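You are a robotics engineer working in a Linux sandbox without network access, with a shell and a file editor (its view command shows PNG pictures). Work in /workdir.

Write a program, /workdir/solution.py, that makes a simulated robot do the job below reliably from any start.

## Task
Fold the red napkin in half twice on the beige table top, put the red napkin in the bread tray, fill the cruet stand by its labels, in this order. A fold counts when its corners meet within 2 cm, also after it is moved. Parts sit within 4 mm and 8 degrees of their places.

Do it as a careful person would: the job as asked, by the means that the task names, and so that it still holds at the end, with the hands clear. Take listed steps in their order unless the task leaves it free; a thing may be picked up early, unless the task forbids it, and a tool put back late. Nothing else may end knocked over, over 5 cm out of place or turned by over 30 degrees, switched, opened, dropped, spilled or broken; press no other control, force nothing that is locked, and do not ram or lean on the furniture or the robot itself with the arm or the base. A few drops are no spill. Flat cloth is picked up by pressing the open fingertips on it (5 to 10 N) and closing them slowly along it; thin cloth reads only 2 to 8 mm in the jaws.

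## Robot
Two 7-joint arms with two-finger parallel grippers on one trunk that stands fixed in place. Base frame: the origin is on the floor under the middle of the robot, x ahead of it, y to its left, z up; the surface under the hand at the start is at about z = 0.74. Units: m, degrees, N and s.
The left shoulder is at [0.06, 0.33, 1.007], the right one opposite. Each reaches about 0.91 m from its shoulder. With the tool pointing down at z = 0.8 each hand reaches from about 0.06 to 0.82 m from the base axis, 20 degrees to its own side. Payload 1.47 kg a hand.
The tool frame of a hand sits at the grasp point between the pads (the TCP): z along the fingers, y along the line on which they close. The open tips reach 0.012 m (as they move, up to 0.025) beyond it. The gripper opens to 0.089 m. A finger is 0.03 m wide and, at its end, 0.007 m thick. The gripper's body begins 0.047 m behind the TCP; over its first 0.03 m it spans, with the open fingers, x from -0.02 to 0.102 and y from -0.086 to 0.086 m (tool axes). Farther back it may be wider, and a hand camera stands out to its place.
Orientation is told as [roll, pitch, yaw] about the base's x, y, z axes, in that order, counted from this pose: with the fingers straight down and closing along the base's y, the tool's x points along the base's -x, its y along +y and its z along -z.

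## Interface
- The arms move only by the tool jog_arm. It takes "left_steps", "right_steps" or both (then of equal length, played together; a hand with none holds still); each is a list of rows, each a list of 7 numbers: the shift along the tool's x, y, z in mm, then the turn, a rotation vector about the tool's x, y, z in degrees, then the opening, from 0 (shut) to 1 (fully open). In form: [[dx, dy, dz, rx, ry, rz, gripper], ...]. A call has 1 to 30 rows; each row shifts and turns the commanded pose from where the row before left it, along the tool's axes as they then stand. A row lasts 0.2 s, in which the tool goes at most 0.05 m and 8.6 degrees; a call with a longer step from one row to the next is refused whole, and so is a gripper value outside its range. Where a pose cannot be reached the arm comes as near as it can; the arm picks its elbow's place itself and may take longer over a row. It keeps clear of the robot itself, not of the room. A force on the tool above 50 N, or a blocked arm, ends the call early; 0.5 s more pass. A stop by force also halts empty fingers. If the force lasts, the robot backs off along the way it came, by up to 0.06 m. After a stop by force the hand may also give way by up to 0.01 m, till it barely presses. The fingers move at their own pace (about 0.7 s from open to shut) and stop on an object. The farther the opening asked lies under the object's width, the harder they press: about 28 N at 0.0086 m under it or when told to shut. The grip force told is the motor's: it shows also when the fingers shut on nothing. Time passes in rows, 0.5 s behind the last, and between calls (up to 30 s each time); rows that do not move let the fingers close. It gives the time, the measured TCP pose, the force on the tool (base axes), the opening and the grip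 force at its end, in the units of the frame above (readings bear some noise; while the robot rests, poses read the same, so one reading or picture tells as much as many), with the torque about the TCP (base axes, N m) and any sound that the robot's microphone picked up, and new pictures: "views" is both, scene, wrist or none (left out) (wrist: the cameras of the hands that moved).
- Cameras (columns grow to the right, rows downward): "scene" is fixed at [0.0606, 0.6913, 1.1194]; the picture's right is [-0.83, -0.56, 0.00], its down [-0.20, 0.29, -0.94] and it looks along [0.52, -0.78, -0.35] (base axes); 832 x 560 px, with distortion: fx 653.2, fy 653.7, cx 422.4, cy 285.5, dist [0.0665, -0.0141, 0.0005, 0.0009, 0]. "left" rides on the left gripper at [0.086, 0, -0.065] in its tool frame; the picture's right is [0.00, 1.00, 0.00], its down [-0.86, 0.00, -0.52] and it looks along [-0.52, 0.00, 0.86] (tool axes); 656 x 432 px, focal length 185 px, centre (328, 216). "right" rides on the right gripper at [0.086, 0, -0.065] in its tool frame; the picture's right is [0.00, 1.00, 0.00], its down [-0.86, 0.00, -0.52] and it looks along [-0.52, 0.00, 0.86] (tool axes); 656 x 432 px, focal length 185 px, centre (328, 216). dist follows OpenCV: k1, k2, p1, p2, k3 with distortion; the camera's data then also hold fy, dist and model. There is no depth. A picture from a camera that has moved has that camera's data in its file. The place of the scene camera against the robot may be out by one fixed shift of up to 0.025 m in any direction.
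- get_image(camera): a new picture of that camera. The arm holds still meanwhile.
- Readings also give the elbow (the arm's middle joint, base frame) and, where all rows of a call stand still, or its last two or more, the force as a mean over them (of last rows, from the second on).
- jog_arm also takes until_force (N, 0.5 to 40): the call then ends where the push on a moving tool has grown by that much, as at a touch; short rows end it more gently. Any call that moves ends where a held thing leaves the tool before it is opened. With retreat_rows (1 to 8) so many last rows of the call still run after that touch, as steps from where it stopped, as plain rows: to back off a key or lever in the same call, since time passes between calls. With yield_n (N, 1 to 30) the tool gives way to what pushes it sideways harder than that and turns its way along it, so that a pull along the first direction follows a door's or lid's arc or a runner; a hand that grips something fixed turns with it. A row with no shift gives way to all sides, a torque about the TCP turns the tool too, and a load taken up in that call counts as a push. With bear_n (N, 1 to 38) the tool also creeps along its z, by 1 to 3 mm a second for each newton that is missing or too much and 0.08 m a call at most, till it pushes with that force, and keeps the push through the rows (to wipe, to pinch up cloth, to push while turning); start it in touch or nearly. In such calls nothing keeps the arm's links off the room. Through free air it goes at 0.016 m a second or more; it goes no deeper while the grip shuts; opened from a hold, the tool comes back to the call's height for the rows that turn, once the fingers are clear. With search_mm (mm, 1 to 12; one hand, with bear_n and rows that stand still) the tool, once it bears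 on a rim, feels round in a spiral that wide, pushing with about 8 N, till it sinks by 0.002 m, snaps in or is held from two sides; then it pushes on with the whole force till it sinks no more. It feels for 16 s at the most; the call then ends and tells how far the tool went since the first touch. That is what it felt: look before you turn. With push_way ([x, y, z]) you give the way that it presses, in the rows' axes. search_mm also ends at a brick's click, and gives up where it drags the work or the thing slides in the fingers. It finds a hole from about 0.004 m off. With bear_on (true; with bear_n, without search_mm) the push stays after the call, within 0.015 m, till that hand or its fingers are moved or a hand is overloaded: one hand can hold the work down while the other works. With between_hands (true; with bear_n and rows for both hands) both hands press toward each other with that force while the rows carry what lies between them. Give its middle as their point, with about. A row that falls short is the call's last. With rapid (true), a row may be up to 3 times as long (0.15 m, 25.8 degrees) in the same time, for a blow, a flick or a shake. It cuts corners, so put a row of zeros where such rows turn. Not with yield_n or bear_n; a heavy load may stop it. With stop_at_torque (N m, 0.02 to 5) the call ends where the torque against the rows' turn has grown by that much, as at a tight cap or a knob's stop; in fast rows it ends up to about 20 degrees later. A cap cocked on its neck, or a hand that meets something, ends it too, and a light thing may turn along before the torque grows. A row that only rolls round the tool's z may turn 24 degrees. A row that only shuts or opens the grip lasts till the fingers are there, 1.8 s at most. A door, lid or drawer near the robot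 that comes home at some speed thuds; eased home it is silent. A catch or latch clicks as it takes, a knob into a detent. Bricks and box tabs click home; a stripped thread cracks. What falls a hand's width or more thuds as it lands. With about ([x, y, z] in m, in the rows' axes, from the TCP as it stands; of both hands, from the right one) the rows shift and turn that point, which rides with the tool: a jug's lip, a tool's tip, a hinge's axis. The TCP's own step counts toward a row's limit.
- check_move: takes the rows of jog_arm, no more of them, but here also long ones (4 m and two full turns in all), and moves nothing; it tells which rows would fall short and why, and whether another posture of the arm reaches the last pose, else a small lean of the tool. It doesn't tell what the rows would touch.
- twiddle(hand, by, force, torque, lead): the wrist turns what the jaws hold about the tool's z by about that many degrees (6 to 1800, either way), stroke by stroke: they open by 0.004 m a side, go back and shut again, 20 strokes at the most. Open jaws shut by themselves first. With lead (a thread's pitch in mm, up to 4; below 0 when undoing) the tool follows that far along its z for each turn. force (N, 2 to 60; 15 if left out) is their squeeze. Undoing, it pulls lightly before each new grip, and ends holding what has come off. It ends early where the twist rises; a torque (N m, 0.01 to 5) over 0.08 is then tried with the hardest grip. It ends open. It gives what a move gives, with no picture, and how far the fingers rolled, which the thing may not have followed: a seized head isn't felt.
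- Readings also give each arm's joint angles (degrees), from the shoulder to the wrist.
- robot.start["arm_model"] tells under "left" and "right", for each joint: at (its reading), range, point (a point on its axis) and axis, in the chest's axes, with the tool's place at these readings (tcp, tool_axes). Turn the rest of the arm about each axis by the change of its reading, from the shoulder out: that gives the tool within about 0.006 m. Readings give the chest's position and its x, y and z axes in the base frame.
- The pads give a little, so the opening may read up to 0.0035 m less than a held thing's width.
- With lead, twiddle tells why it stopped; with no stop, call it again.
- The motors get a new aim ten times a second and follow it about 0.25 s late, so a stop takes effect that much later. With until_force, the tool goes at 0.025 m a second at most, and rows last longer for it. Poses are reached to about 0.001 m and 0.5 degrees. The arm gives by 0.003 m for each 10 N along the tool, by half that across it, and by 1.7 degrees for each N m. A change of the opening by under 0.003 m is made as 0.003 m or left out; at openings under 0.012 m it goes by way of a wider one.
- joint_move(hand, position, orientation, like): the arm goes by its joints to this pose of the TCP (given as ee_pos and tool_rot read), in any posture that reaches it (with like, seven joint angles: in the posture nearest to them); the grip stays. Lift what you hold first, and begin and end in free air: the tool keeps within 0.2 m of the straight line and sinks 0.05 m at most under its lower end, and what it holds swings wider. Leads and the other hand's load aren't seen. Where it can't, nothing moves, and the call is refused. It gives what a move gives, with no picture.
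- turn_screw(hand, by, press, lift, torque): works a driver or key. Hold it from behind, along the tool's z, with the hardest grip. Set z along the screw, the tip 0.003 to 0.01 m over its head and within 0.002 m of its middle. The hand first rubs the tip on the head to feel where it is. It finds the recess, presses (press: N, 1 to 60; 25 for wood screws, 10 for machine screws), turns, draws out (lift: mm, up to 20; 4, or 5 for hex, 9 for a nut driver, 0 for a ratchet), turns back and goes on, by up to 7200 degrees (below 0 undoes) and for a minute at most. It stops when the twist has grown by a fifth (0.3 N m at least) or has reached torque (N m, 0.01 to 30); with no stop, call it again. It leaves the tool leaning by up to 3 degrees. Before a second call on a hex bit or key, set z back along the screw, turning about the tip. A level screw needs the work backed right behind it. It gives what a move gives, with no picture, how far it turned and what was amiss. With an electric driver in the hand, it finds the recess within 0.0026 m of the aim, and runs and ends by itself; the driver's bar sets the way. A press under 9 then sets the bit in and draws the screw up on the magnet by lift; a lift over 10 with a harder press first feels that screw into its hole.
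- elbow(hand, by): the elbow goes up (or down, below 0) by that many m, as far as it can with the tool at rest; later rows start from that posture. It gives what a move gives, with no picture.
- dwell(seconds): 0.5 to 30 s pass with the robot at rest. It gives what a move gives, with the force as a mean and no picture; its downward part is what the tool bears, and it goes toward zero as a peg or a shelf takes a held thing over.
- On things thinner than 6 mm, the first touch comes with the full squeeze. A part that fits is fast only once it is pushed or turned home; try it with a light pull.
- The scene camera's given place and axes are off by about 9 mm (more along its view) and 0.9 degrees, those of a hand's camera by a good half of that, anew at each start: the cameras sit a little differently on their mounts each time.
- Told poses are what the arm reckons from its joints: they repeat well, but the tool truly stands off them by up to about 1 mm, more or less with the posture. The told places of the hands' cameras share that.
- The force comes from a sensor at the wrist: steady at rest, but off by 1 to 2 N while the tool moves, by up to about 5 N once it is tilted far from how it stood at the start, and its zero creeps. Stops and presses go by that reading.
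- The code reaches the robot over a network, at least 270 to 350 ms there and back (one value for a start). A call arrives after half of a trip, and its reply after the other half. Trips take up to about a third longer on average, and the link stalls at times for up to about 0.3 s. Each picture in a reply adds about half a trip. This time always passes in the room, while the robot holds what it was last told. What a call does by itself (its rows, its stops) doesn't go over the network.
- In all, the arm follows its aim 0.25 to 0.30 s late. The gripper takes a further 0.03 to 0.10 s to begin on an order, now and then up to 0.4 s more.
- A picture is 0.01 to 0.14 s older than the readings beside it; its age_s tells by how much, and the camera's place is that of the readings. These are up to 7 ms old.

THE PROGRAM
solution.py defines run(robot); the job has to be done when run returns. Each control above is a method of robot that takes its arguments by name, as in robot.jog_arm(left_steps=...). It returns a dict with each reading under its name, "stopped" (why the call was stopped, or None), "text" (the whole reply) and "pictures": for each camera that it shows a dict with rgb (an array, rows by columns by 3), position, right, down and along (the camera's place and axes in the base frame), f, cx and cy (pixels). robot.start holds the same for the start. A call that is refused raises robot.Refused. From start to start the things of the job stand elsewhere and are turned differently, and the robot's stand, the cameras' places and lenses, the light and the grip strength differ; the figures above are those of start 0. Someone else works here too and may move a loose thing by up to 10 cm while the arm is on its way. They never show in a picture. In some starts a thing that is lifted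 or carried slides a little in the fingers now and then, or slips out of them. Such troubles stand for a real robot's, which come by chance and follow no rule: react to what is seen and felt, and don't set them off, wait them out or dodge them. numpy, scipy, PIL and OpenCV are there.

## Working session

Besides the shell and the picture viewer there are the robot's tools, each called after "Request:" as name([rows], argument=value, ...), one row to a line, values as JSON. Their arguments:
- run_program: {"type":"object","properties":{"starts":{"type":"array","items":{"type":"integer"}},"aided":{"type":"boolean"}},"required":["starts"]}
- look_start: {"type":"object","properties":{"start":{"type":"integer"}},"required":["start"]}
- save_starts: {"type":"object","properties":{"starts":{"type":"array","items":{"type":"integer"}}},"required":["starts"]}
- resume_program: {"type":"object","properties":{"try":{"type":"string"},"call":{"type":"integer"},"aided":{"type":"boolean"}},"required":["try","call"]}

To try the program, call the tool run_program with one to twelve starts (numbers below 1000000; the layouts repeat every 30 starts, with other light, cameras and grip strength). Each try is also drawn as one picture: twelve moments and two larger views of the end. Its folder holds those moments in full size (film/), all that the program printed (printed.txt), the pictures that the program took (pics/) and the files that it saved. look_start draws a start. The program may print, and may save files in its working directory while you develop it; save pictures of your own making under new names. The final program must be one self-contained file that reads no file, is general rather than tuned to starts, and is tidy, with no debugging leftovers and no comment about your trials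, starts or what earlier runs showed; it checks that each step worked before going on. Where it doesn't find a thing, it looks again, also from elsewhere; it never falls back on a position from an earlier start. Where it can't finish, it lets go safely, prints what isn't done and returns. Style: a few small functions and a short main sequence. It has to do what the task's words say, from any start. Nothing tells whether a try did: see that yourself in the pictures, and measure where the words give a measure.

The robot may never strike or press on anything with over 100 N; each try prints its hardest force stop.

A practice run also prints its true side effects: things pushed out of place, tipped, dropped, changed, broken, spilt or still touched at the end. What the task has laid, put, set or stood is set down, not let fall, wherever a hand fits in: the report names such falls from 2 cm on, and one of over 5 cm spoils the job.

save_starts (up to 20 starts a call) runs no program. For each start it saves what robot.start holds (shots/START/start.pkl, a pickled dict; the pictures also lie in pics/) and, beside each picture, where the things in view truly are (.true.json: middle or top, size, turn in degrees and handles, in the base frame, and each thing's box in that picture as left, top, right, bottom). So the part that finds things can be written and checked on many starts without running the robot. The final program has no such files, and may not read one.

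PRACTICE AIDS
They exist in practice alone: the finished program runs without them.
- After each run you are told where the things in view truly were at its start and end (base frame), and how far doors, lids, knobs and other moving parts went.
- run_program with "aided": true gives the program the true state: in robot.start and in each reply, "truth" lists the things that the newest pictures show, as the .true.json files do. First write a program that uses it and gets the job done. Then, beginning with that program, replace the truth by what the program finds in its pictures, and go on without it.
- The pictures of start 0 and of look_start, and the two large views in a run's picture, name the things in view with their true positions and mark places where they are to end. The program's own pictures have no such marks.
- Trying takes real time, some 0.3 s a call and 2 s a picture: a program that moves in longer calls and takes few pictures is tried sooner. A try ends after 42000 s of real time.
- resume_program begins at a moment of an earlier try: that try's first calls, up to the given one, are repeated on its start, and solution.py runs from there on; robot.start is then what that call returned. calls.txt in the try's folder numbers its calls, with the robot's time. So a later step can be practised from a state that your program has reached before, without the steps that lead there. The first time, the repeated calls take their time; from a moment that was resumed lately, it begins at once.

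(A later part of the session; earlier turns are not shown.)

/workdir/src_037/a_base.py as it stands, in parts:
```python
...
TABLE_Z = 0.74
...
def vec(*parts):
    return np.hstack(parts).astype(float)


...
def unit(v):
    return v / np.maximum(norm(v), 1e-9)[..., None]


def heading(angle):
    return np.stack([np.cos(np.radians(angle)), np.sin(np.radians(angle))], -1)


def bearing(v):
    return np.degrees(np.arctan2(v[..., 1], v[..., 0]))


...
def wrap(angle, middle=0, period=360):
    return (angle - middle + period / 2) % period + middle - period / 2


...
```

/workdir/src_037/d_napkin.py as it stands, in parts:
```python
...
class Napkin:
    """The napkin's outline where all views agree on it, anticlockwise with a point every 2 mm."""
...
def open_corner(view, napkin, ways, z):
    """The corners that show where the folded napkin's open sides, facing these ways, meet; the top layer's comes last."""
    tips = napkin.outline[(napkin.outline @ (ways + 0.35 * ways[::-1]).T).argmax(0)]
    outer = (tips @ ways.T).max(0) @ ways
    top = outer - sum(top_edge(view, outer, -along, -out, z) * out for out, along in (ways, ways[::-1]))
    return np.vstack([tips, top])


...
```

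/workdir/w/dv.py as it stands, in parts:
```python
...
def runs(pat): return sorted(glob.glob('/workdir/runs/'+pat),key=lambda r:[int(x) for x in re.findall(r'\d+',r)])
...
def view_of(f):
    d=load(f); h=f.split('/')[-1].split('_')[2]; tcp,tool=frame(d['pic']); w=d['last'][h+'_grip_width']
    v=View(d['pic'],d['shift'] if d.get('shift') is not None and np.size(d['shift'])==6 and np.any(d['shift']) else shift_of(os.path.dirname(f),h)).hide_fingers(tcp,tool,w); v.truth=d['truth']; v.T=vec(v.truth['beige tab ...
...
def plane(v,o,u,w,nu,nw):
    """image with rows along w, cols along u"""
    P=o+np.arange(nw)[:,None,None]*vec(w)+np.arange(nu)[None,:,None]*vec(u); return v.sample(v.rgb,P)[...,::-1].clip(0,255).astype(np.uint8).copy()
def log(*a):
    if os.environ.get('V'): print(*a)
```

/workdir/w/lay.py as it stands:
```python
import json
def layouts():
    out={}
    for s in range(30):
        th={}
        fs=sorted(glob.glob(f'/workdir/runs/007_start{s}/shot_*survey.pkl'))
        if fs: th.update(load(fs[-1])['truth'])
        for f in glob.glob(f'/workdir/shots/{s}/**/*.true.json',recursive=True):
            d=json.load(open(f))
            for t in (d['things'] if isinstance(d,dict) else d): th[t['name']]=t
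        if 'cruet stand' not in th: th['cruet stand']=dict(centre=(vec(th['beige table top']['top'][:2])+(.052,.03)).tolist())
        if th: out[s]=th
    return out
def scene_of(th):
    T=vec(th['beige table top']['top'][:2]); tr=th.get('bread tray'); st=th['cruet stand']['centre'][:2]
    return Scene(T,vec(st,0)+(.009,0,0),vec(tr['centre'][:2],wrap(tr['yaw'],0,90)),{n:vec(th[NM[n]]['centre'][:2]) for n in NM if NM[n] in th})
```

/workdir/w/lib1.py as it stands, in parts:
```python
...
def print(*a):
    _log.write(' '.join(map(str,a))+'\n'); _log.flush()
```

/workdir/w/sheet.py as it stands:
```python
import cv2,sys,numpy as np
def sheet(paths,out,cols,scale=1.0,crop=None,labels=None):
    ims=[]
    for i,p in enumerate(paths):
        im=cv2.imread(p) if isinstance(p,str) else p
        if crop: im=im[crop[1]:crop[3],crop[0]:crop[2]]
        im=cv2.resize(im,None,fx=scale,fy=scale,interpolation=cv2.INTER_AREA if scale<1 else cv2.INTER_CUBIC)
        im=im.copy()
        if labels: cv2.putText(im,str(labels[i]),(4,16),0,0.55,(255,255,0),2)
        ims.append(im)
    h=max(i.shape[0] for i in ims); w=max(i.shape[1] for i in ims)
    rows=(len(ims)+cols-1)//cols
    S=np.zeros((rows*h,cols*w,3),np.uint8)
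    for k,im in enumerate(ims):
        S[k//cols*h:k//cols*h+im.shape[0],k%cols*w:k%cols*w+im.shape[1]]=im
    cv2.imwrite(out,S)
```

```bash
cd /workdir; cat src/e_cruets.py
```

```text
# ---------------------------------------------------------------- the scene

class Scene:
    """Where things were last seen: the stand and the tray as (x, y, turn), the cruets by their feet."""

    def __init__(self, views, table):
        self.table, self.spread = table, spread_place(table)
        for reach in (0.03, 0.12):
            self.stand, stand_fit = find_stand(views, vec(table + (0.05, 0.03), 0), (reach, reach, 8))
            if stand_fit > 0.42:
                break
        self.tray, tray_fit = find_tray(views, vec(table + (-0.19, -0.15), 0), (0.1, 0.12, 45))
        self.tray[2] = wrap(self.tray[2], 0, 90)
        self.rings = read_labels(views, self.stand)
        self.cruets = find_cruets(views, table, self.stand, self.rings, self.tray)
        self.cloth = cloth_box(views, table)
        self.sure = stand_fit > 0.35 and tray_fit > 0.4
        log('SCENE', self.stand, round(stand_fit, 2), self.tray, round(tray_fit, 2), list(map(int, self.rings.values()))); compare(self)

    def slot(self, name):
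        return slots(self.stand)[self.rings[name]]

    def waiting(self):
        """The cruets that are not in their rings."""
        return [name for name in CRUETS if name not in self.cruets or norm(self.cruets[name] - self.slot(name)) > 0.02]

    def obstacles(self, *but):
        things = {name: box(foot, (0.004, 0.004, CRUETS[name] - 0.01), rounding=0.013) for name, foot in self.cruets.items()}
        things["rings"] = box(vec(self.stand[:2], TABLE_Z), (0.022, 0.122, RING_TOP), (0, 0, self.stand[2]))
        things["plate"] = box(slots(self.stand, -0.009, 0)[2], (0.034, 0.128, 0.004), (0, 0, self.stand[2]))
        things["tray"] = tray_box(self.tray)
        return furniture(self.table) + [thing for name, thing in things.items() if name not in but]


def find_bearings(rig):
    """Calibrate both hands' cameras and find the table."""
    first = {hand: rig.robot.start["pictures"][hand] for hand in HANDS}
    for y in (0.22, 0.3, 0.14):
        rig.travel("left", vec(0.4, y, 1.1, 90, 0, 0))
        rig.mounts["left"] = calibrate([first["left"], rig.picture("left")], rig.pose("left")[:3], rig.tool("left"))
        table, fit = find_table(rig.look("left"))
        log('TABLE', table, round(fit, 2), TRUTH.get('beige table top', {}).get('top'))
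        if fit > 0.45:
            break
    else:
        raise Failed("the table is not in sight")
    rig.table = table
    rig.travel("right", vec(rig.table + (-0.07, 0), 1.0, -90, 0, 0))
    rig.mounts["right"] = calibrate([first["right"], rig.picture("right")], rig.pose("right")[:3], rig.tool("right"))


def survey(rig):
    """Look the table over with both hands, and again from elsewhere if something is not found."""
    views = []
    rig.robot.tag = f'survey{rig.robot.calls}'
    for x, stations in ((-0.07, [(0.25, 0), (0.12, -0.1), (0, -0.19)]), (-0.17, [(0.05, -0.15), (0.25, 0.03)])):
        for station in stations:
            poses = {hand: arm.in_reach(vec(rig.table + (x, y), 1.0, 90 * arm.sign, 0, 0))
                     for (hand, arm), y in zip(rig.arms.items(), station)}
            if not views:
                rig.travel_both(poses)
            rig.move({hand: dict(to=poses[hand], opening=OPEN) for hand in HANDS})
            views += [rig.look(hand).balance(rig.table) for hand in HANDS]
        scene = Scene(views, rig.table)
        if scene.sure and len(scene.cruets) == len(CRUETS):
            break
    if not scene.sure:
        raise Failed("the cruet stand or the bread tray is not in sight")
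    return scene


# ---------------------------------------------------------------- moving cruets

GRIP_HEIGHT, LOOK_Z, TRAVEL_Z, WIDE, LOOSE = 0.047, 0.87, 0.93, 0.046, 0.040
Carry = namedtuple("Carry", "merit name hand tilt posture pick_spin place_spin")


def hold_pose(foot, spin, tilt):
    """Hand poses that hold an upright cruet with its foot at this point."""
    spin = np.asarray(spin)[..., None]
    pose = np.concatenate([foot + 0 * spin, spin, tilt * heading(spin[..., 0])], -1)
    pose[..., :3] += GRIP_HEIGHT * UP - 0.008 * tool_axes(pose)[..., 2]
    return pose


def holds_at(arm, foot, tilt, opening, boxes):
    """Spins for holding a cruet there, and by spin and elbow swing their merits and the postures above."""
    offsets, swings = np.arange(-135, 136, 15), [0] if arm.sign > 0 else [0, -20, -40]
    spins, (offset, swing) = bearing(foot[:2] - arm.shoulder[:2]) + offsets, grid(offsets, swings).T
    poses = hold_pose(foot, spins.repeat(len(swings)), tilt)
    (low, low_ok), (high, high_ok) = (arm.inverse(poses + rise * np.eye(6)[2], swing) for rise in (0, TRAVEL_Z - poses[0, 2]))
    room = arm.clearance(np.linspace(low, high, 4).reshape(-1, 7), opening, boxes).reshape(4, -1).min(0)
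    merit = np.minimum(room, 0.015) - 1e-4 * abs(tilt) - 1e-5 * np.abs(offset) - 3e-5 * np.abs(swing)
    return spins, np.where(low_ok & high_ok, merit, -1).reshape(len(spins), -1), high.reshape(len(spins), -1, 7)


def plan_carry(rig, scene, name, source, target):
    """The roomiest way for one hand to take a cruet from source to target."""
    plans, boxes = [Carry(-1, name, *[None] * 5)], scene.obstacles(name, "rings", "plate")
    for (hand, arm), tilt in itertools.product(rig.arms.items(), (0, 15, 28, 40)):
        if norm(np.array([source, target])[:, :2] - arm.shoulder[:2]).max() < 0.73 + 0.004 * tilt and max(plan.merit for plan in plans) < 0.014 - 1e-4 * tilt:
            pick_spins, pick, postures = holds_at(arm, source, tilt, WIDE, boxes)
            place_spins, place, _ = holds_at(arm, target, tilt, LOOSE, boxes)
            turn = np.abs(pick_spins[:, None] - place_spins)[..., None]
            merits = (0.9 * np.minimum(pick[:, None], place) + 0.1 * np.maximum(pick[:, None], place)
                      - 1e-5 * turn - 5e-4 * np.maximum(turn * tilt / 40 - 70, 0))
            i, j, swing = np.unravel_index(merits.argmax(), merits.shape)
            plans.append(Carry(merits.max(), name, hand, tilt, postures[i, swing], pick_spins[i], place_spins[j]))
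    return max(plans, key=lambda plan: plan.merit)


def plan_parking(rig, scene, name, near, suits):
    """A plan and a target for moving a cruet to a free place that suits, as near to a point as may be."""
    spots = at_height(scene.table + grid(np.arange(-0.335, 0.09, 0.02), np.arange(-0.32, 0.33, 0.02)), TABLE_Z)
    spots = spots[suits(spots)]
    liking = np.minimum(distance_to(spots + 0.015 * UP, scene.obstacles(name) + scene.cloth), 0.055) - 0.04 * norm(spots - near)
    options = []
    while len(options) < 6 and not any(plan.merit > 0.005 for plan, _ in options):
        spot = spots[liking.argmax()]
        options.append((plan_carry(rig, scene, name, scene.cruets[name], spot), spot))
        liking[norm(spots - spot) < 0.05] = -1
    return max(options, key=lambda option: option[0].merit)


def low_way(arm, scene, plan, source, target, spins):
    """Hand poses that carry a cruet from source to target, round or just over what stands between."""
    share, lifts = np.linspace(0, 1, 14)[:, None], vec(0.016, 0.042, 0.055, 0.085, 0.115)
    bends = at_height(grid(*[np.arange(-0.6, 0.61, 0.15)] * 2), 0)[:, None]
    tracks = source + share * (target - source) + share * (1 - share) * bends
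    feet = tracks + lifts[:, None, None, None] * UP
    poses = hold_pose(feet, np.linspace(*spins, 14) + 0 * feet[..., 0], plan.tilt)
    boxes = scene.obstacles(plan.name) + scene.cloth
    room = np.minimum(room_for(*hand_balls(poses[..., :3], tool_axes(poses), 0.032), boxes),
                      room_for(feet[..., None, :] + np.outer((0.01, 0.04), UP), 0.019, boxes))
    level = maximum_filter1d(np.argmax((room > 0.006) | (lifts == lifts[-1])[:, None, None], 0), 3)
    off_table = (np.abs(tracks - vec(scene.table, TABLE_Z)) > (0.35, 0.34, 1)).any((1, 2))
    cost = (norm(np.diff(tracks, axis=1)) * (0.02 + lifts[level[:, 1:]])).sum(1) + off_table
    ways = [poses[level[k], k, range(14)] for k in np.argsort(cost)[:20]] + [poses[-1, len(bends) // 2]]
    for way in ways:
        joints, reached = arm.inverse(way, plan.posture[2])
        if reached.all() and arm.clearance(joints, 0.032, furniture(scene.table)).min() > 0:
            break
    log('  way', (way[:, 2] - TABLE_Z - GRIP_HEIGHT).round(2))
    return way


def holding(rig, hand):
    return 0.026 < rig.width(hand) < 0.036


def pick_up(rig, scene, plan):
    """Take a close look at a cruet and grip it; returns its foot, or None if it is not there."""
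    hand, foot = plan.hand, scene.cruets[plan.name]
    rig.go_to(hand, plan.posture)
    rig.move({hand: dict(to=hold_pose(foot, plan.pick_spin, plan.tilt), z=LOOK_Z, opening=OPEN)})
    rig.robot.tag = plan.name + '-low'
    view = rig.look(hand)
    place, fit = search(lambda places: cap_fit(view, at_height(places, foot[2]), CRUETS[plan.name]),
                        foot[:2], (0.01, 0.01), vec(0.002, 0.002))
    log('  low', round(fit, 2), err(plan.name, place))
    if fit < 0.7:
        return None
    foot = at_height(place, foot[2])
    pose = hold_pose(foot, plan.pick_spin, plan.tilt)
    if (rig.move({hand: [dict(to=pose[:2], opening=WIDE, rows=2), dict(z=foot[2] + CRUETS[plan.name] + 0.02, rows=2)]})
            or rig.move({hand: dict(to=pose)}, until_force=4)):
        return None
    rig.move({hand: dict(opening=0)})
    return foot if holding(rig, hand) else None


def set_down(rig, hand, pose, in_ring):
    """Lower the held cruet until it stands; where it lands on the ring's rim, lift it and try again close by."""
    if rig.pose(hand)[2] > pose[2] + 0.055:
        rig.move({hand: dict(to=pose, by=(0, 0, 0.05))}, step=0.02)
    for shift in [vec(0, 0), *0.0025 * heading(np.arange(0, 360, 60)), *0.0045 * heading(np.arange(0, 360, 45))]:
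        rig.move({hand: [dict(to=pose[:2] + shift), dict(z=pose[2] - 0.008)]}, until_force=3, step=0.004)
        gap = rig.pose(hand)[2] - pose[2]
        log('  down dz', shift, round(gap, 4), rig.width(hand))
        if not (in_ring and holding(rig, hand) and 0.0145 < gap < 0.0215):
            break
        rig.move({hand: dict(by=(0, 0, 0.006))})
    return holding(rig, hand) and gap < (0.0145 if in_ring else 0.04)


def look_at_stand(rig, scene, hand):
    """Find the stand anew from close by, with the hand that is to fill it."""
    rig.travel(hand, vec(scene.stand[:2] + (-0.1, 0.04 * rig.arms[hand].sign), 0.9, 0, 12, 0))
    rig.robot.tag = 'stand'
    stand, fit = find_stand([rig.look(hand)], scene.stand, (0.015, 0.015, 6))
    log('  stand', stand, round(fit, 2), err('stand', stand[:2] - 0.009 * heading(stand[2])))
    seated = [name for name in CRUETS if name not in scene.waiting()]
    scene.stand = stand
    scene.cruets.update({name: scene.slot(name) for name in seated})
    return fit > 0.3


def move_cruet(rig, scene, plan, spot=None):
    """Carry a cruet to a spot on the table, or else into its ring; tells whether it stands there now."""
    log('MOVE', plan.name, plan.hand, plan.tilt, round(plan.merit, 3), 'spins', round(plan.pick_spin), round(plan.place_spin), spot, 't', rig.reading['time'])
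    hand, done = plan.hand, False
    rig.rest(other_hand(hand))
    if spot is None and not look_at_stand(rig, scene, hand):
        return False
    target = scene.slot(plan.name) if spot is None else spot
    if (source := pick_up(rig, scene, plan)) is not None:
        way = low_way(rig.arms[hand], scene, plan, source, target, (plan.pick_spin, plan.place_spin))
        if not rig.move({hand: [dict(to=pose) for pose in way]}, step=0.03):
            done = set_down(rig, hand, hold_pose(target, plan.place_spin, plan.tilt), spot is None)
        if not done and holding(rig, hand):
            put_back(rig, scene, plan, source)
    rig.move({hand: dict(opening=max(LOOSE, rig.width(hand)))})
    rig.move({hand: [dict(z=LOOK_Z + 0.01, rows=4), dict(z=TRAVEL_Z, opening=OPEN)]})
    scene.cruets[plan.name] = target
    peek(rig, plan.name + '-done', hand); log('  END', done, err(plan.name, target))
    return done


def put_back(rig, scene, plan, source):
    """Return the held cruet to where it came from."""
    pose = hold_pose(source, plan.pick_spin, plan.tilt)
    log('  PUT BACK')
    here = rig.pose(plan.hand)
    way = hold_pose(np.linspace(at_height(here, TABLE_Z), source, 8) + 0.12 * UP, np.linspace(here[3], pose[3], 8), plan.tilt)
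    rig.move({plan.hand: [dict(to=stop) for stop in way]}, step=0.03)
    set_down(rig, plan.hand, pose, source[2] > TABLE_Z + 0.002)


def out_of_the_way(scene, name, feet):
    """Whether a cruet there leaves room for working the napkin."""
    zone = box(vec(scene.table + (-0.17, 0.16), TABLE_Z), (0.2, 0.2, 1))
    return distance_to(feet, [zone]) > (0.03 if CRUETS[name] == SHORT else 0.08)


def make_room(rig, scene):
    """Set aside the cruets that stand where the napkin is to be folded."""
    for _ in range(8):
        options = [plan_parking(rig, scene, name, foot, lambda spots: out_of_the_way(scene, name, spots + (-0.003, 0.025, 0)))
                   for name, foot in scene.cruets.items() if not out_of_the_way(scene, name, foot)]
        plan, spot = max(options, key=lambda option: option[0].merit, default=(None, None))
        if plan is None or plan.merit < -0.004:
            break
        if not move_cruet(rig, scene, plan, spot):
            scene = survey(rig)
    return scene


def next_carry(rig, scene, relayed):
    """The next cruet to move, the short ones first; one that no hand can bring to its ring goes to a spot in front."""
    options, front = [], vec(scene.stand[:2] - (0.15, 0), TABLE_Z)
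    for name in sorted((name for name in scene.waiting() if name in scene.cruets), key=CRUETS.get):
        options.append((plan_carry(rig, scene, name, scene.cruets[name], scene.slot(name)), None))
        if options[-1][0].merit < 0 and name not in relayed:
            options.append(plan_parking(rig, scene, name, front, lambda spots: spots[:, 0] < scene.stand[0] - 0.08))
        if options[-1][0].merit > 0:
            break
    plan, spot = max(options, key=lambda option: option[0].merit, default=(None, None))
    if plan is None or plan.merit < -0.025:
        raise Failed("out of sight or reach: " + ", ".join(scene.waiting()))
    return plan, spot


def fill_stand(rig):
    """Put each cruet in the ring with its label, and check the stand with a last survey."""
    scene, relayed, setbacks = survey(rig), [], 0
    while scene.waiting():
        if setbacks > 6:
            raise Failed("not in the stand: " + ", ".join(scene.waiting()))
        plan, spot = next_carry(rig, scene, relayed)
        done = move_cruet(rig, scene, plan, spot)
        if done and spot is not None:
            relayed.append(plan.name)
        if not done or not scene.waiting():
            scene, setbacks = survey(rig), setbacks + 1
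```

```bash
cd /workdir; diff src_036/f_cloth.py src/f_cloth.py | head -230; cat w/dv.py | head -60
```

```text
29c29
< def room_to_pinch(scene, pose, stroke=STILL):
---
> def room_to_pinch(scene, pose, stroke=STILL, *but):
35c35
<     return room_for(*hand_balls(places, tool_axes(pose), PINCH_WIDTH), scene.obstacles()).min() > 0.003
---
>     return room_for(*hand_balls(places, tool_axes(pose), PINCH_WIDTH), scene.obstacles(*but)).min() > 0.003
87a88,95
> def iron(rig, scene, poses, way, *but):
>     """Press shut fingertips on the cloth, where there is room; one holds it down while the other strokes it this way."""
>     poses = {hand: pose for hand, pose in poses.items() if room_to_pinch(scene, pose, 0.065 * way, *but)}
>     log('  IRON', *poses)
>     if poses and touch_down(rig, poses, 0.004):
>         let_go(rig, poses, way, 0.085)
> 
> 
138,140c146,147
<     carry(rig, holds, [(here + share * (place - here), z - 0.1 * (1 - share) * (z > 1), np.interp(share, (0, 1), lines), 3)
<                        for share in (0.1, 0.6, 1, 1)])
<     peek(rig, 'hang', 'scene')
---
>     return carry(rig, holds, [(here + share * (place - here), z - 0.1 * (1 - share) * (z > 1), np.interp(share, (0, 1), lines), 3)
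>                               for share in (0.1, 0.6, 1, 1)])
146c153
<     The hands move to the right of their line, or with side -1 to its left.
---
>     The hands move to the right of their line, or with side -1 to its left. If they are held up, the left goes on alone.
150,152c157,162
<     hoist(rig, holds, lines, start - 0.03 * way, touch + 0.03)
<     carry(rig, holds, [(start + 0.02 * way, touch - 0.012, line, 3), (end - 0.015 * way, low + 0.016, line, length / 0.026),
<                        (end, low, line, 2)])
---
>     landing = [(start + 0.02 * way, touch - 0.012, line, 3), (end - 0.015 * way, low + 0.016, line, length / 0.026), (end, low, line, 2)]
>     if (hoist(rig, holds, lines, start - 0.03 * way, touch + 0.03) or carry(rig, holds, landing)) and rig.pose("left")[2] > 0.82:
>         log('HELD UP')
>         rig.move({"right": [dict(opening=PINCH_WIDTH, rows=3), dict(by=(0, 0, 0.05))]})
>         middle = (start + end) / 2 + (0, 0.06)
>         rig.move({"left": [dict(to=middle, z=1.1), dict(to=rig.arms["left"].in_reach(vec(middle, low + 0.01, rig.pose("left")[3], 0, 0)))]})
345c355,356
< FOLD_LINE, FLAP, END_DEPTH, END_INSET = 25, 0.036, 0.047, 0.017
---
> FOLD_LINE, FLAP = 25, 0.036
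> LANDING = [(0.24, 0.14, 3), (0.195, 0.122, 3), (0.1, 0.095, 6), (0.015, 0.022, 6), (0, 0.005, 2)]
353,358c364
< def quarter_place(table):
<     """Where the napkin is to lie after the second fold: on the table, and not too near the left shoulder."""
<     return table + (max(-0.185, 0.41 - table[0]), min(0.18, 0.8 * table[0] - 0.305 - table[1]))
< 
< 
< def edge_holds(rig, ends, depth, inset, z, goal_line=None):
---
> def edge_holds(rig, ends, depth, inset, leans=None):
361c367
<     The wrists are left room to turn to goal_line; with none, the hands stand back to back, as they have to at a short edge.
---
>     With leans the hands stand back to back, as they have to at a short edge.
365,368c371,373
<     for (hand, arm), end in zip(rig.arms.items(), (left, right)):
<         offset = arm.sign * (norm(left - right) / 2 - inset)
<         holds[hand] = ((offset, 90 * arm.sign - 90, -4 * arm.sign) if goal_line is None
<                        else (offset, hand_spin(arm, end, line, goal_line - line, end) - line, 0))
---
>     for (hand, arm), end, lean in zip(rig.arms.items(), (left, right), leans or (0, 0)):
>         spin = 90 * arm.sign - 90 if leans else hand_spin(arm, end, line, FOLD_LINE - line, end) - line
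>         holds[hand] = (arm.sign * (norm(left - right) / 2 - inset), spin, lean)
370c375
<     return hold_poses(rig, holds, place, z, line), line, holds
---
>     return hold_poses(rig, holds, place, PINCH_Z, line), line, holds
374c379,385
<     return edge_holds(rig, ends, 0.024, 0.014, PINCH_Z, FOLD_LINE)
---
>     return edge_holds(rig, ends, 0.024, 0.014)
> 
> 
> def edge_facing(napkin, way):
>     """The ends of the napkin's edge that faces this way, anticlockwise, and the way that it truly faces."""
>     ends = np.array([napkin.corner(way + side * left_of(way)) for side in (-1, 1)])
>     return ends, -left_of(unit(ends[1] - ends[0]))
388c399
< def line_up(rig, holds, place, line, side, flap):
---
> def line_up(rig, holds, place, line, side):
396c407
<         left, right = (overhang(rig.look(hand), place + (offset - 0.015 * np.sign(offset)) * heading(line) + flap * way, way)
---
>         left, right = (overhang(rig.look(hand), place + (offset - 0.015 * np.sign(offset)) * heading(line) + FLAP * way, way)
404,405c415,416
< def drape(rig, holds, lines, way, edge):
<     """Lift cloth that is held by an edge and lay its lower half down, to end at this place and face this way.
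---
> def drape(rig, holds, line, way, edge):
>     """Lift the napkin, held by a hem, and lay its lower half down, to end at this place and face this way.
407c418
<     Returns the holds, the free corners and how much the blunter one lacks; no corners if the cloth has slipped.
---
>     Returns the holds, the free corners and how much the blunter one lacks.
409,414c420,424
<     hoist(rig, holds, lines, edge + 0.025 * way, PINCH_Z + SIDE)
<     if not holds_cloth(rig, holds):
<         return holds, None, None
<     holds = draw_taut(rig, holds, lines[1], 2.06 * holds["left"][0] + 0.006)
<     carry(rig, holds, [(edge - back * way, PINCH_Z + height, lines[1], rows) for back, height, rows in
<                        ((-0.01, 0.289, 2), (0.06, 0.267, 3), (0.2, 0.141, 7), (0.195, 0.108, 2), (0.14, 0.085, 4))])
---
>     hoist(rig, holds, (line, FOLD_LINE), edge + 0.025 * way, PINCH_Z + SIDE)
>     if holds_cloth(rig, holds):
>         holds = draw_taut(rig, holds, FOLD_LINE, 2.06 * holds["left"][0] + 0.006)
>         carry(rig, holds, [(edge - back * way, PINCH_Z + height, FOLD_LINE, rows) for back, height, rows in
>                            ((-0.01, 0.289, 2), (0.06, 0.267, 3), (0.2, 0.141, 7), (0.195, 0.108, 2), (0.14, 0.085, 4))])
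416c426
<         return holds, None, None
---
>         raise Failed("the napkin has slipped")
423,430c433,436
< def close_fold(rig, holds, middle, line, way, flap, inward):
<     """Set the held edge, which reaches flap beyond the fingers, down with its middle here; returns the way that it faces.
< 
<     It is then stroked flat, with the hands this much nearer to each other.
<     """
<     side = np.sign(heading(line - 90) @ way)
<     place, line = line_up(rig, holds, middle - (flap + 0.005) * side * heading(line - 90), line, side, flap)
<     peek(rig, 'laid', 'left')
---
> def close_fold(rig, holds, targets, side):
>     """Set the held corners down on these free ones and stroke them flat; returns the way that the hems face."""
>     line = np.clip(bearing(targets[0] - targets[1]), FOLD_LINE - 8, FOLD_LINE + 8)
>     place, line = line_up(rig, holds, targets.mean(0) - (FLAP + 0.005) * side * heading(line - 90), line, side)
433c439
<     if inward is not None and touch_down(rig, hold_poses(rig, widened(holds, -inward), place - 0.004 * way, PINCH_Z + 0.002, line), 0.004):
---
>     if touch_down(rig, hold_poses(rig, widened(holds, -0.022), place - 0.004 * way, PINCH_Z + 0.002, line), 0.004):
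439c445,448
<     """Fold the flat napkin in half by the hem with these ends; returns the way that the hems then face, or None."""
---
>     """Fold the flat napkin in half by the hem with these ends.
> 
>     Returns the way that the hems then face, or None if it came to no fold, and whether the lower hem lay smooth.
>     """
443c452
<         return None
---
>         return None, False
446,451c455,472
<     holds, targets, missing = drape(rig, holds, (line, FOLD_LINE), way, hem_place(scene.table, way))
<     if (targets is None or max(missing / 1.1, 0.322 - norm(targets[0] - targets[1])) > BLUNT * slack(rig)
<             or np.ptp(targets @ way) > 0.033):
<         lay_out(rig, scene, holds, FOLD_LINE, -side)
<         return None
<     return close_fold(rig, holds, targets.mean(0), bearing(targets[0] - targets[1]), way, FLAP, 0.022)
---
>     edge = hem_place(scene.table, way)
>     try:
>         holds, targets, missing = drape(rig, holds, line, way, edge)
>     except Failed:
>         carry(rig, holds, [(edge - 0.18 * way, PINCH_Z + height, FOLD_LINE, 5) for height in (0.09, 0.012)])
>         let_go(rig, holds)
>         return None, False
>     lacking = max(missing, 0.326 - norm(targets[0] - targets[1]))
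>     return close_fold(rig, holds, targets, side), lacking < 0.012 * slack(rig)
> 
> 
> def iron_first_fold(rig, scene, hem_way):
>     """Press the crease flat at both ends and stroke the top layer from there to the hem."""
>     ends, outward = edge_facing(look_at_napkin(rig, scene.spread), -hem_way)
>     for depth in (0.014, 0.085):
>         choices = [edge_holds(rig, ends, depth, inset)[0] for inset in (0.028, 0.055)]
>         iron(rig, scene, max(choices, key=lambda poses: sum(room_to_pinch(scene, pose) for pose in poses.values())), -outward)
>         state('iron1')
467,470c488,511
< def second_fold(rig, scene, hem_way):
<     """Fold the doubled napkin in half by both layers of one end; returns the way that the ends then face, or None."""
<     goal, hem_hand = FOLD_LINE + 90, int(hem_way[1] < 0)
<     for rise in (0.001, 0.002, 0):
---
> def middle_line(napkin, hem_way):
>     """Both ends of the line that halves the doubled napkin, square to its hem; the end at the hem comes last."""
>     along, middle = heading(wrap(bearing(hem_way) + 90, 0, 180)), napkin.outline.mean(0)
>     near, far = (napkin.crossings(middle + end * along, hem_way)[1] for end in (-0.11, 0.11))
>     along = unit(far - near)
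>     hem_way = left_of(along) * np.sign(left_of(along) @ hem_way)
>     hem = (napkin.outline - near)[(napkin.outline - near) @ hem_way > -0.04] @ along
>     return napkin.crossings(near + (hem.min() + hem.max()) / 2 * along, hem_way)
> 
> 
> def lopsided(view, middle, along, hem_way):
>     """By how much the near half of a napkin held at its middle outreaches the far half, along the hem and across it."""
>     offsets = grid(np.arange(-0.18, 0.18, 0.001), np.arange(0, 0.13, 0.001))
>     points = at_height(middle + offsets @ [along, hem_way], TABLE_Z + 0.003)
>     red = view.sample(cv2.erode(redness(view), np.ones((2, 2))), points) > 0.25
>     near, far = offsets[np.where(red[:, None], offsets @ [[-0.5, 0.5], [1, 1]], -1).argmax(0)]
>     return vec(-near[0] - far[0], near[1] - far[1])
> 
> 
> def pinch_middle(rig, scene, hem_way):
>     """Pinch up both layers of the doubled napkin along their middle; returns the holds and their line, or None."""
>     hem_hand = HANDS[int(hem_way[1] < 0)]
>     leans = (-13, 6) if hem_hand == "left" else (-3, 13)
>     for _ in range(3):
472,489c513,554
<         for ends in napkin.corners()[[[3, 0], [1, 2]]]:
<             ends[(ends @ hem_way).argmax()] -= VAR['inset'] * hem_way
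<             outward = -left_of(unit(ends[1] - ends[0]))
<             poses, line, holds = edge_holds(rig, ends, END_DEPTH, END_INSET, TABLE_Z + FINGERTIP)
<             if all(room_to_pinch(scene, pose, 0.035 * outward) for pose in poses.values()):
<                 break
<         if 0.43 < napkin.area < 0.58 and sweep_up(rig, poses, outward, END_DEPTH, rise, 0.0022):
<             break
<     else:
<         return None
<     way = np.sign(outward[0]) * heading(FOLD_LINE)
<     holds, targets, _ = drape(rig, holds, (line, goal), way, quarter_place(scene.table) + SIDE / 4 * way)
<     if targets is None or not 0.11 < norm(targets[0] - targets[1]) < 0.18:
<         lay_out(rig, scene, holds, goal, -np.sign(outward[0]))
<         return None
<     line = np.clip(wrap(bearing(targets[0] - targets[1]), goal), goal - 7, goal + 7)
<     middle = targets[1 - hem_hand] + (1 - 2 * hem_hand) * (holds["left"][0] + END_INSET) * heading(line)
<     return close_fold(rig, holds, middle, line, way, VAR['flap'], VAR['iron'])
---
>         if not 0.43 < napkin.area < 0.58:
>             return None
>         ends = middle_line(napkin, hem_way)
>         hem_way = unit(ends[1] - ends[0])
>         poses, line, holds = edge_holds(rig, ends, 0, 0.019, leans)
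>         rig.move({hand: [dict(to=pose, by=(0, 0, 0.08)), dict(by=(0, 0, -0.04))] for hand, pose in poses.items()})
>         rig.robot.tag = 'hover'
>         ends[1] += np.clip(overhang(rig.look(hem_hand), ends[1], hem_way), -0.008, 0.008) * hem_way
>         poses, line, holds = edge_holds(rig, ends, 0, 0.019, leans)
>         along = heading(line - 90)
import sys,glob,pickle,re,time;sys.path.insert(0,'/workdir/w')
import os
SRC=[f for f in sorted(glob.glob('/workdir/src/[a-h]_*.py'))]
exec(''.join(open(f).read() for f in SRC))
from sheet import sheet
np.set_printoptions(precision=3,suppress=True,linewidth=200)
NM=dict(salt='salt cellar',pepper='pepper pot',oil='oil cruet',vinegar='vinegar cruet',herbs='herb shaker')
C0=np.array([.086,0,-.065]); _a=np.radians(31.1); A0=np.array([[0,1,0],[-np.cos(_a),0,-np.sin(_a)],[-np.sin(_a),0,np.cos(_a)]]).T
def load(f): return pickle.load(open(f,'rb'))
def runs(pat): return sorted(glob.glob('/workdir/runs/'+pat),key=lambda r:[int(x) for x in re.findall(r'\d+',r)])
def frame(pic):
    v=View(pic); tool=v.axes@A0.T; return v.position-tool@C0,tool
def shift_of(run,h):
    f=f'{run}/mount_{h}.npy'
    if not os.path.exists(f):
        pics=[d['pic'] for d in map(load,sorted(glob.glob(f'{run}/shot_*_{h}_*.pkl'))[:12]) if d['last'][h+'_grip_width']>.088][:6]
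        np.save(f,calibrate(pics,*frame(pics[-1])))
    return np.load(f)
def view_of(f):
    d=load(f); h=f.split('/')[-1].split('_')[2]; tcp,tool=frame(d['pic']); w=d['last'][h+'_grip_width']
    v=View(d['pic'],d['shift'] if d.get('shift') is not None and np.size(d['shift'])==6 and np.any(d['shift']) else shift_of(os.path.dirname(f),h)).hide_fingers(tcp,tool,w); v.truth=d['truth']; v.T=vec(v.truth['beige table top']['top'][:2]); 'survey' in f and v.balance(v.T); v.last=d['last']; v.hand=h; v.tcp=tcp; v.tool=tool; v.name=f.split('start')[-1].replace('/shot','')[:-4]; return v
def views(run,pat): return [view_of(f) for f in sorted(glob.glob(f'{run}/shot_{pat}.pkl'))]
def plane(v,o,u,w,nu,nw):
    """image with rows along w, cols along u"""
    P=o+np.arange(nw)[:,None,None]*vec(w)+np.arange(nu)[None,:,None]*vec(u); return v.sample(v.rgb,P)[...,::-1].clip(0,255).astype(np.uint8).copy()
def log(*a):
    if os.environ.get('V'): print(*a)
```

```bash
cd /workdir; cat w/a1.py; python3 w/a1.py 2>&1 | tail -40 | cut -c1-170; cat w/n6.py
```

```text
import sys,glob,re,numpy as np
np.set_printoptions(linewidth=220,suppress=True,precision=0)
def arrs(l): return [np.array(eval(m)) for m in re.findall(r'\[\[.*?\]\]',l)]
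f=lambda a:' '.join('%3d'%x for x in a)
for d in sorted(glob.glob('runs/037_*')):
    L=open(d+'/log.txt').read().split('\n')
    for i,l in enumerate(L):
        if not l.startswith('MID'): continue
        poses=eval(l[l.index('{'):]); hem=l.split()[1]; oth='left' if hem=='right' else 'right'
        pre=next(m for m in L[i:] if m.startswith('ST pre')); c,Q=arrs(pre)
        ends=arrs(l)[0]; hw=(ends[1]-ends[0])/np.linalg.norm(ends[1]-ends[0]); al=np.array([hw[1],-hw[0]]); al*=np.sign(al[0]); W=np.array([al,hw])
        H=1000*W@poses[hem][:2]; C=1000*W@poses[oth][:2]
        q=Q[np.argsort(Q[:,1])[:2]]; q=q[np.argsort(-q[:,0])]
        nxt=[]
        for m in L[i+1:]:
            if m.startswith('MID') or m.startswith('ROUND'): break
            nxt.append(m)
        lop=[m for m in nxt if m.startswith('LOPS')]
        if not lop: continue
        g=lambda t:arrs(next(m for m in nxt if m.startswith('ST '+t)))[0]
        h=g('hang'); a=g('layA'); md=g('mid')
        t=[m for m in nxt if m[:1]=='#'][0].split()[:2]
        print(d[-3:],hem[0],t,'hemoff T,B',f([H[0]-(c[0,0]+c[3,0])/2,H[0]-(c[1,0]+c[2,0])/2]),'creaseoff',f([C[0]-q[:,0].mean()]),'len T B Q',f([c[0,0]-c[3,0],c[1,0]-c[2,0],q[0,0]-q[1,0]]),'slope T B Q',f([c[0,1]-c[3,1],c[1,1]-c[2,1],q[0,1]-q[1,1]]),'|',lop[0][9:].ljust(8),'hz',f(h[:,2]-h[:,2].min()),'hs',f([h[2:,1].mean()-h[:2,1].mean()]),'o',f(a[:,0]-a[:,0].max()),'s',f(a[:,1]-a[:,1].max()))
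810 l ['#139', 't354.5'] hemoff T,B   4  -6 creaseoff   0 len T B Q 323 308 332 slope T B Q  -3   4   4 | 25 -15   hz  11   0  10   5 hs -16 o  -5   0 -11 -14 s  -1   0 -
810 l ['#301', 't744.0'] hemoff T,B   0  -2 creaseoff   0 len T B Q 324 327 328 slope T B Q   5  -8   7 | 7 -12    hz   8   2   0   7 hs  -2 o  -7   0  -2  -9 s   0 -15 -
811 l ['#153', 't379.7'] hemoff T,B  -1  -1 creaseoff   0 len T B Q 306 328 333 slope T B Q   5   0   2 | -3 2     hz  26   0   0  40 hs   9 o   0  -7 -16 -20 s  -6 -101 
811 l ['#352', 't897.1'] hemoff T,B   9  -6 creaseoff  -2 len T B Q 319 324 328 slope T B Q   7  -1  11 | 1 -1     hz  31   0   3   5 hs  -8 o -23   0  -1 -13 s   0  -8 -
811 r ['#499', 't1261.3'] hemoff T,B  -2   1 creaseoff   0 len T B Q 324 329 336 slope T B Q  -4   0  -5 | -6 4     hz   6   0   2  26 hs   9 o  -2   0  -9 -39 s  -9 -11 
812 r ['#159', 't408.1'] hemoff T,B   4   3 creaseoff   4 len T B Q 323 318 338 slope T B Q  -6  -6  -3 | 5 16     hz   7   5   0   2 hs  16 o  -2  -2   0  -6 s -18 -18  
815 l ['#96', 't236.3'] hemoff T,B  -1   1 creaseoff   6 len T B Q 328 323 335 slope T B Q -11 -14  -7 | -7 4     hz   4   0   2   7 hs   1 o  -2   0  -7 -17 s  -3   0  -
815 r ['#335', 't871.1'] hemoff T,B   0  -1 creaseoff   0 len T B Q 328 329 337 slope T B Q   0  -2   2 | -10 1    hz   9   0   5   5 hs  -4 o  -3   0 -14 -21 s  -4   0  
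815 r ['#503', 't1297.3'] hemoff T,B   1   0 creaseoff  -1 len T B Q 305 295 312 slope T B Q  10  -5   0 | -3 -10   hz  18  15   0  10 hs -18 o  -9  -7   0 -12 s   0  -8 
821 r ['#94', 't217.0'] hemoff T,B   6  -6 creaseoff  -4 len T B Q 323 316 327 slope T B Q   9   5  15 | 4 -7     hz  19   0   4   9 hs -13 o -13   0 -15 -18 s   0  -4 -3
821 r ['#222', 't525.0'] hemoff T,B   0   2 creaseoff   5 len T B Q 326 324 330 slope T B Q  -4  -2  -8 | 1 1      hz  10   0   0   8 hs   0 o  -3   0  -1 -20 s  -3   0  
821 l ['#380', 't937.2'] hemoff T,B   0   1 creaseoff   0 len T B Q 323 327 337 slope T B Q  -6 -12  -4 | 12 -9    hz  21   0   2  47 hs -80 o  -8   0  -7 -50 s -32 -65 -
823 r ['#216', 't517.9'] hemoff T,B   6   0 creaseoff   5 len T B Q 325 325 338 slope T B Q  -4   3  -2 | 2 -6     hz  15   0   2   6 hs  -6 o  -7   0  -5 -12 s  -6   0  
825 r ['#105', 't250.8'] hemoff T,B  -1   0 creaseoff   0 len T B Q 333 325 337 slope T B Q  -8  -1  -1 | 8 -2     hz  12   0   1   6 hs  -3 o   0   0  -2 -18 s -13  -5 -
825 l ['#285', 't701.6'] hemoff T,B  -4   0 creaseoff  -2 len T B Q 329 328 335 slope T B Q  -4  -5  -3 | 0 5      hz   6   1   0  17 hs  12 o   0   0  -1 -32 s -16 -20  
827 r ['#125', 't279.2'] hemoff T,B   3   4 creaseoff   8 len T B Q 333 329 333 slope T B Q -24 -14  -7 | 3 22     hz   4   0   1   4 hs  26 o   0   0  -1 -16 s -28 -12  
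827 l ['#262', 't611.5'] hemoff T,B   1   3 creaseoff   3 len T B Q 332 328 336 slope T B Q  -5  -1   2 | -1 -4    hz   2   0   0  11 hs   2 o   0  -1  -7 -34 s -10  -9  
827 l ['#468', 't1144.9'] hemoff T,B   5   9 creaseoff  -8 len T B Q 322 318 333 slope T B Q  13   4  22 | 14 -26   hz   6   3   0  10 hs -15 o   0 -15  -9 -26 s   0 -17 
832 l ['#178', 't461.0'] hemoff T,B  -2   9 creaseoff   8 len T B Q 331 321 334 slope T B Q -28 -14 -15 | 7 30     hz   5  15   0  14 hs  30 o   0 -13 -12 -29 s -30 -26  
832 l ['#282', 't727.9'] hemoff T,B   2   2 creaseoff   1 len T B Q 321 326 336 slope T B Q -12 -10  -9 | -12 24   hz   9   6   0  16 hs  36 o   0 -11 -11 -27 s -37 -33  
832 l ['#423', 't1064.7'] hemoff T,B   0   4 creaseoff   7 len T B Q 335 331 335 slope T B Q -11  -7  -7 | 5 8      hz  28   0   1  32 hs  -5 o -32   0 -94 -66 s -28 -100
832 l ['#539', 't1357.1'] hemoff T,B  -2   1 creaseoff   0 len T B Q 329 334 338 slope T B Q  -1  -3  -3 | 6 -7     hz   7   4   0  15 hs   6 o  -1   0 -10 -29 s -11 -13 
836 l ['#108', 't253.9'] hemoff T,B  -6  -2 creaseoff  -2 len T B Q 327 331 333 slope T B Q  -5  -7   3 | 7 -2     hz   4   0   6   7 hs   4 o   0  -2 -11 -19 s  -7 -10  
839 r ['#263', 't683.1'] hemoff T,B  -1   4 creaseoff   0 len T B Q 324 304 293 slope T B Q   1  -7   4 | 22 11    hz   3   3   0  30 hs  17 o   0  -6 -11 -52 s -35 -22  
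839 r ['#358', 't915.9'] hemoff T,B   0   1 creaseoff  -2 len T B Q 328 325 330 slope T B Q   1   5  -9 | -10 16   hz   6   0   6  14 hs   8 o   0  -1 -10 -25 s -14 -14  
# dry run of startup routes, parking and filling
exec(open('w/dv.py').read()); exec(open('w/lay.py').read())
import sys
L=layouts()
def mk(th):
    sc=Scene.__new__(Scene); sc.table=vec(th['beige table top']['top'][:2]); tr=th['bread tray']
    sc.stand=vec(th['cruet stand']['centre'][:2],0)+(.009,0,0); sc.tray=vec(tr['centre'][:2],wrap(tr['yaw'],0,90)); sc.rings=dict(zip(CRUETS,range(5)))
    sc.cruets={n:vec(th[NM[n]]['centre'][:2],TABLE_Z) for n in NM}
    c,s,t=cv2.minAreaRect(np.float32(th['red napkin']['corners'])[:,:2].copy()); sc.cloth=[box(vec(c,TABLE_Z),vec(s,.12)/2,t*UP)]; return sc
class R: pass
def survey(rig): return rig.sc
def move_cruet(rig,sc,plan,spot=None):
    tg=sc.slot(plan.name) if spot is None else spot
    way=low_way(rig.arms[plan.hand],sc,plan,sc.cruets[plan.name],tg,(plan.pick_spin,plan.place_spin)); lift=way[:,2]-TABLE_Z-GRIP_HEIGHT-.008
    rig.out.append(f"{plan.name[:3]}{plan.hand[0].upper()}{plan.tilt}:{1000*plan.merit:.0f}h{100*lift.max():.0f}"+('' if spot is None else '>%d,%d'%tuple(100*(spot[:2]-sc.table)))); sc.cruets[plan.name]=tg; return True
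if __name__=='__main__':
  for s in (eval(sys.argv[1]) if len(sys.argv)>1 else L):
    th=L[s]; st=load(f'shots/{s}/start.pkl'); rig=R(); rig.arms={h:Arm(st,h) for h in HANDS}; rig.sc=mk(th); rig.out=[]; t0=time.time()
    make_room(rig,rig.sc); rig.out.append('|'+str([n for n,f in rig.sc.cruets.items() if not out_of_the_way(rig.sc,n,f)]).strip('[]')); rig.sc.cloth=[]
    try: fill_stand(rig)
    except Failed as e: rig.out.append(str(e))
    print(s,rig.sc.table,' '.join(rig.out),round(time.time()-t0))
```

```bash
cd /workdir; cat > w/a8.py <<'E'
exec(open('w/dv.py').read())
def arrs(l): return [np.array(eval(m)) for m in re.findall(r'\[\[.*?\]\]',l)]
f=lambda a:' '.join('%3d'%x for x in a)
ims=[];R=[]
for d in runs('037_*'):
    L=open(d+'/log.txt').read().split('\n'); shots=sorted(glob.glob(d+'/shot_*_mid.pkl'),key=lambda s:int(s.split('shot_')[1].split('_')[0]))
    for i,l in enumerate(L):
        if not l.startswith('MID'): continue
        nxt=[]
        for m in L[i+1:]:
            if m.startswith('MID') or m.startswith('ROUND'): break
            nxt.append(m)
        if not any(m.startswith('LOPS') for m in nxt): continue
        call=int([m for m in nxt if m[:1]=='#'][0].split()[0][1:])
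        s=next(s for s in shots if int(s.split('shot_')[1].split('_')[0])>call)
        g=lambda t:arrs(next(m for m in nxt if m.startswith('ST '+t)))[0]
        pre,h,a,md=g('pre'),g('hang'),g('layA'),g('mid')
        ends=arrs(l)[0]; hw=unit(ends[1]-ends[0]); al=heading(wrap(bearing(hw)+90,0,180))
        v=view_of(s); nk=Napkin([v],ends.mean(0)); est=[]
        for e in (1,-1):
            ways=np.array([e*al,hw]); c=open_corner(v,nk,ways,TABLE_Z+.003); est+=list(1000*((c@ways.T).max(0)-ways@c[-1]))
        tr=[md[1,0]-md[0,0],md[1,1]-md[0,1],md[3,0]-md[2,0],md[2,1]-md[3,1]]
        print(d[-3:],l.split()[1][0],'pre short f,n',f([pre[1,0]-pre[0,0],pre[3,0]-pre[2,0]]),'mid',f(tr),'est',f(est),'hz',f(h[:,2]-h[:,2].min()),'o',f(a[:,0]-a[:,1:3,0].max()))
        R.append([tr[2],est[2],h[3,2]-h[2,2],a[3,0]-a[1:3,0].max()])
        im=plane(v,vec(ends[1]-.19*al+.02*hw,TABLE_Z+.003),vec(al,0)*.0006,vec(-hw,0)*.0006,640,150); ims.append(im)
print(np.corrcoef(np.array(R).T).round(2))
ims+=[0*ims[0]]*(-len(ims)%3)
cv2.imwrite('w/a.jpg',np.hstack([np.vstack(ims[k::3]) for k in range(3)]))
E
python3 w/a8.py
```

```text
Traceback (most recent call last):
  File "/workdir/w/a8.py", line 23, in <module>
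    print(d[-3:],l.split()[1][0],'pre short f,n',f([pre[1,0]-pre[0,0],pre[3,0]-pre[2,0]]),'mid',f(tr),'est',f(est),'hz',f(h[:,2]-h[:,2].min()),'o',f(a[:,0]-a[:,1:3,0].max()))
                                                                                                                                                            ~^^^^^^^^^
IndexError: too many indices for array: array is 2-dimensional, but 3 were indexed
```

```bash
cd /workdir; sed -i 's/a\[:,1:3,0\]/a[1:3,0]/' w/a8.py; python3 w/a8.py
```

```text
810 l pre short f,n   4 -19 mid   2  -1 -16 -12 est   0   1   0   0 hz  11   0  10   5 o  -5   0 -11 -14
810 l pre short f,n   3   0 mid   8 -14  -1   4 est   2   0   1   3 hz   8   2   0   7 o  -7   0  -2  -9
811 l pre short f,n  11  11 mid   9  -2  17   3 est   0  30   0  42 hz  26   0   0  40 o   7   0  -9 -13
811 l pre short f,n  18 -13 mid  23  -4  -9   1 est  11  21   6  36 hz  31   0   3   5 o -23   0  -1 -13
811 r pre short f,n  -2   7 mid   0   1  17  -3 est   0   0  14  10 hz   6   0   2  26 o  -2   0  -9 -39
812 r pre short f,n  -1  -4 mid  -3   2  -3   3 est   0   0   0   0 hz   7   5   0   2 o  -2  -2   0  -6
815 l pre short f,n  -6   1 mid   0  -2   4   2 est   0   0   0   0 hz   4   0   2   7 o  -2   0  -7 -17
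815 r pre short f,n   3  -2 mid   6   2  -2   3 est   7   0  12   0 hz   9   0   5   5 o  -3   0 -14 -21
815 r pre short f,n  -4  -6 mid  -1  -4  -4  12 est   0   0   4   8 hz  18  15   0  10 o  -9  -7   0 -12
821 r pre short f,n   9 -16 mid  16  -6 -11  -8 est   1   0   1   0 hz  19   0   4   9 o -13   0 -15 -18
821 r pre short f,n  -4   2 mid   2   1   5  -2 est  14  47   0   0 hz  10   0   0   8 o  -3   0  -1 -20
821 l pre short f,n   0   4 mid   0   2  16  -4 est   0  25  12  30 hz  21   0   2  47 o  -8   0  -7 -50
823 r pre short f,n   7  -7 mid  13   2  -4  -1 est   0   0   0   0 hz  15   0   2   6 o  -7   0  -5 -12
825 r pre short f,n  -5  -3 mid   2   5   0  -1 est  12  10   0   0 hz  12   0   1   6 o   0   0  -2 -18
825 l pre short f,n  -5   4 mid  -3   1  12   0 est   0   0   0  36 hz   6   1   0  17 o   0   0  -1 -32
827 r pre short f,n  -3  -1 mid  -8  20  -1  -2 est   9   0   0   0 hz   4   0   1   4 o   0   0  -1 -16
827 l pre short f,n  -4   0 mid  -2   4   5   0 est   0  10   1   0 hz   2   0   0  11 o   1   0  -6 -33
827 l pre short f,n  -6   2 mid  -3  -1   4   6 est   0   8   5  17 hz   6   3   0  10 o   9  -6   0 -17
832 l pre short f,n -17   7 mid -18   9   9  -1 est   0  51   0   0 hz   5  15   0  14 o  12  -1   0 -17
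832 l pre short f,n   3   2 mid   2   3   4   2 est  21  24   0  39 hz   9   6   0  16 o  11   0   0 -16
832 l pre short f,n  -7   3 mid   0   5  13   4 est   1   1   0   3 hz  28   0   1  32 o -32   0 -94 -66
832 l pre short f,n  -2   7 mid  -1   0  13   1 est   0   0   2  29 hz   7   4   0  15 o  -1   0 -10 -29
836 l pre short f,n  -2   6 mid   0  -4   3   2 est   2  25   0   0 hz   4   0   6   7 o   2   0  -9 -17
839 r pre short f,n -16  -4 mid -12  13  -5  20 est  16  35   0  25 hz   3   3   0  30 o   6   0  -5 -46
839 r pre short f,n  -4   1 mid   0   0   6  -1 est   3   3   0   0 hz   6   0   6  14 o   1   0  -9 -24
[[ 1.    0.23  0.71 -0.5 ]
 [ 0.23  1.    0.23 -0.26]
 [ 0.71  0.23  1.   -0.67]
 [-0.5  -0.26 -0.67  1.  ]]
```

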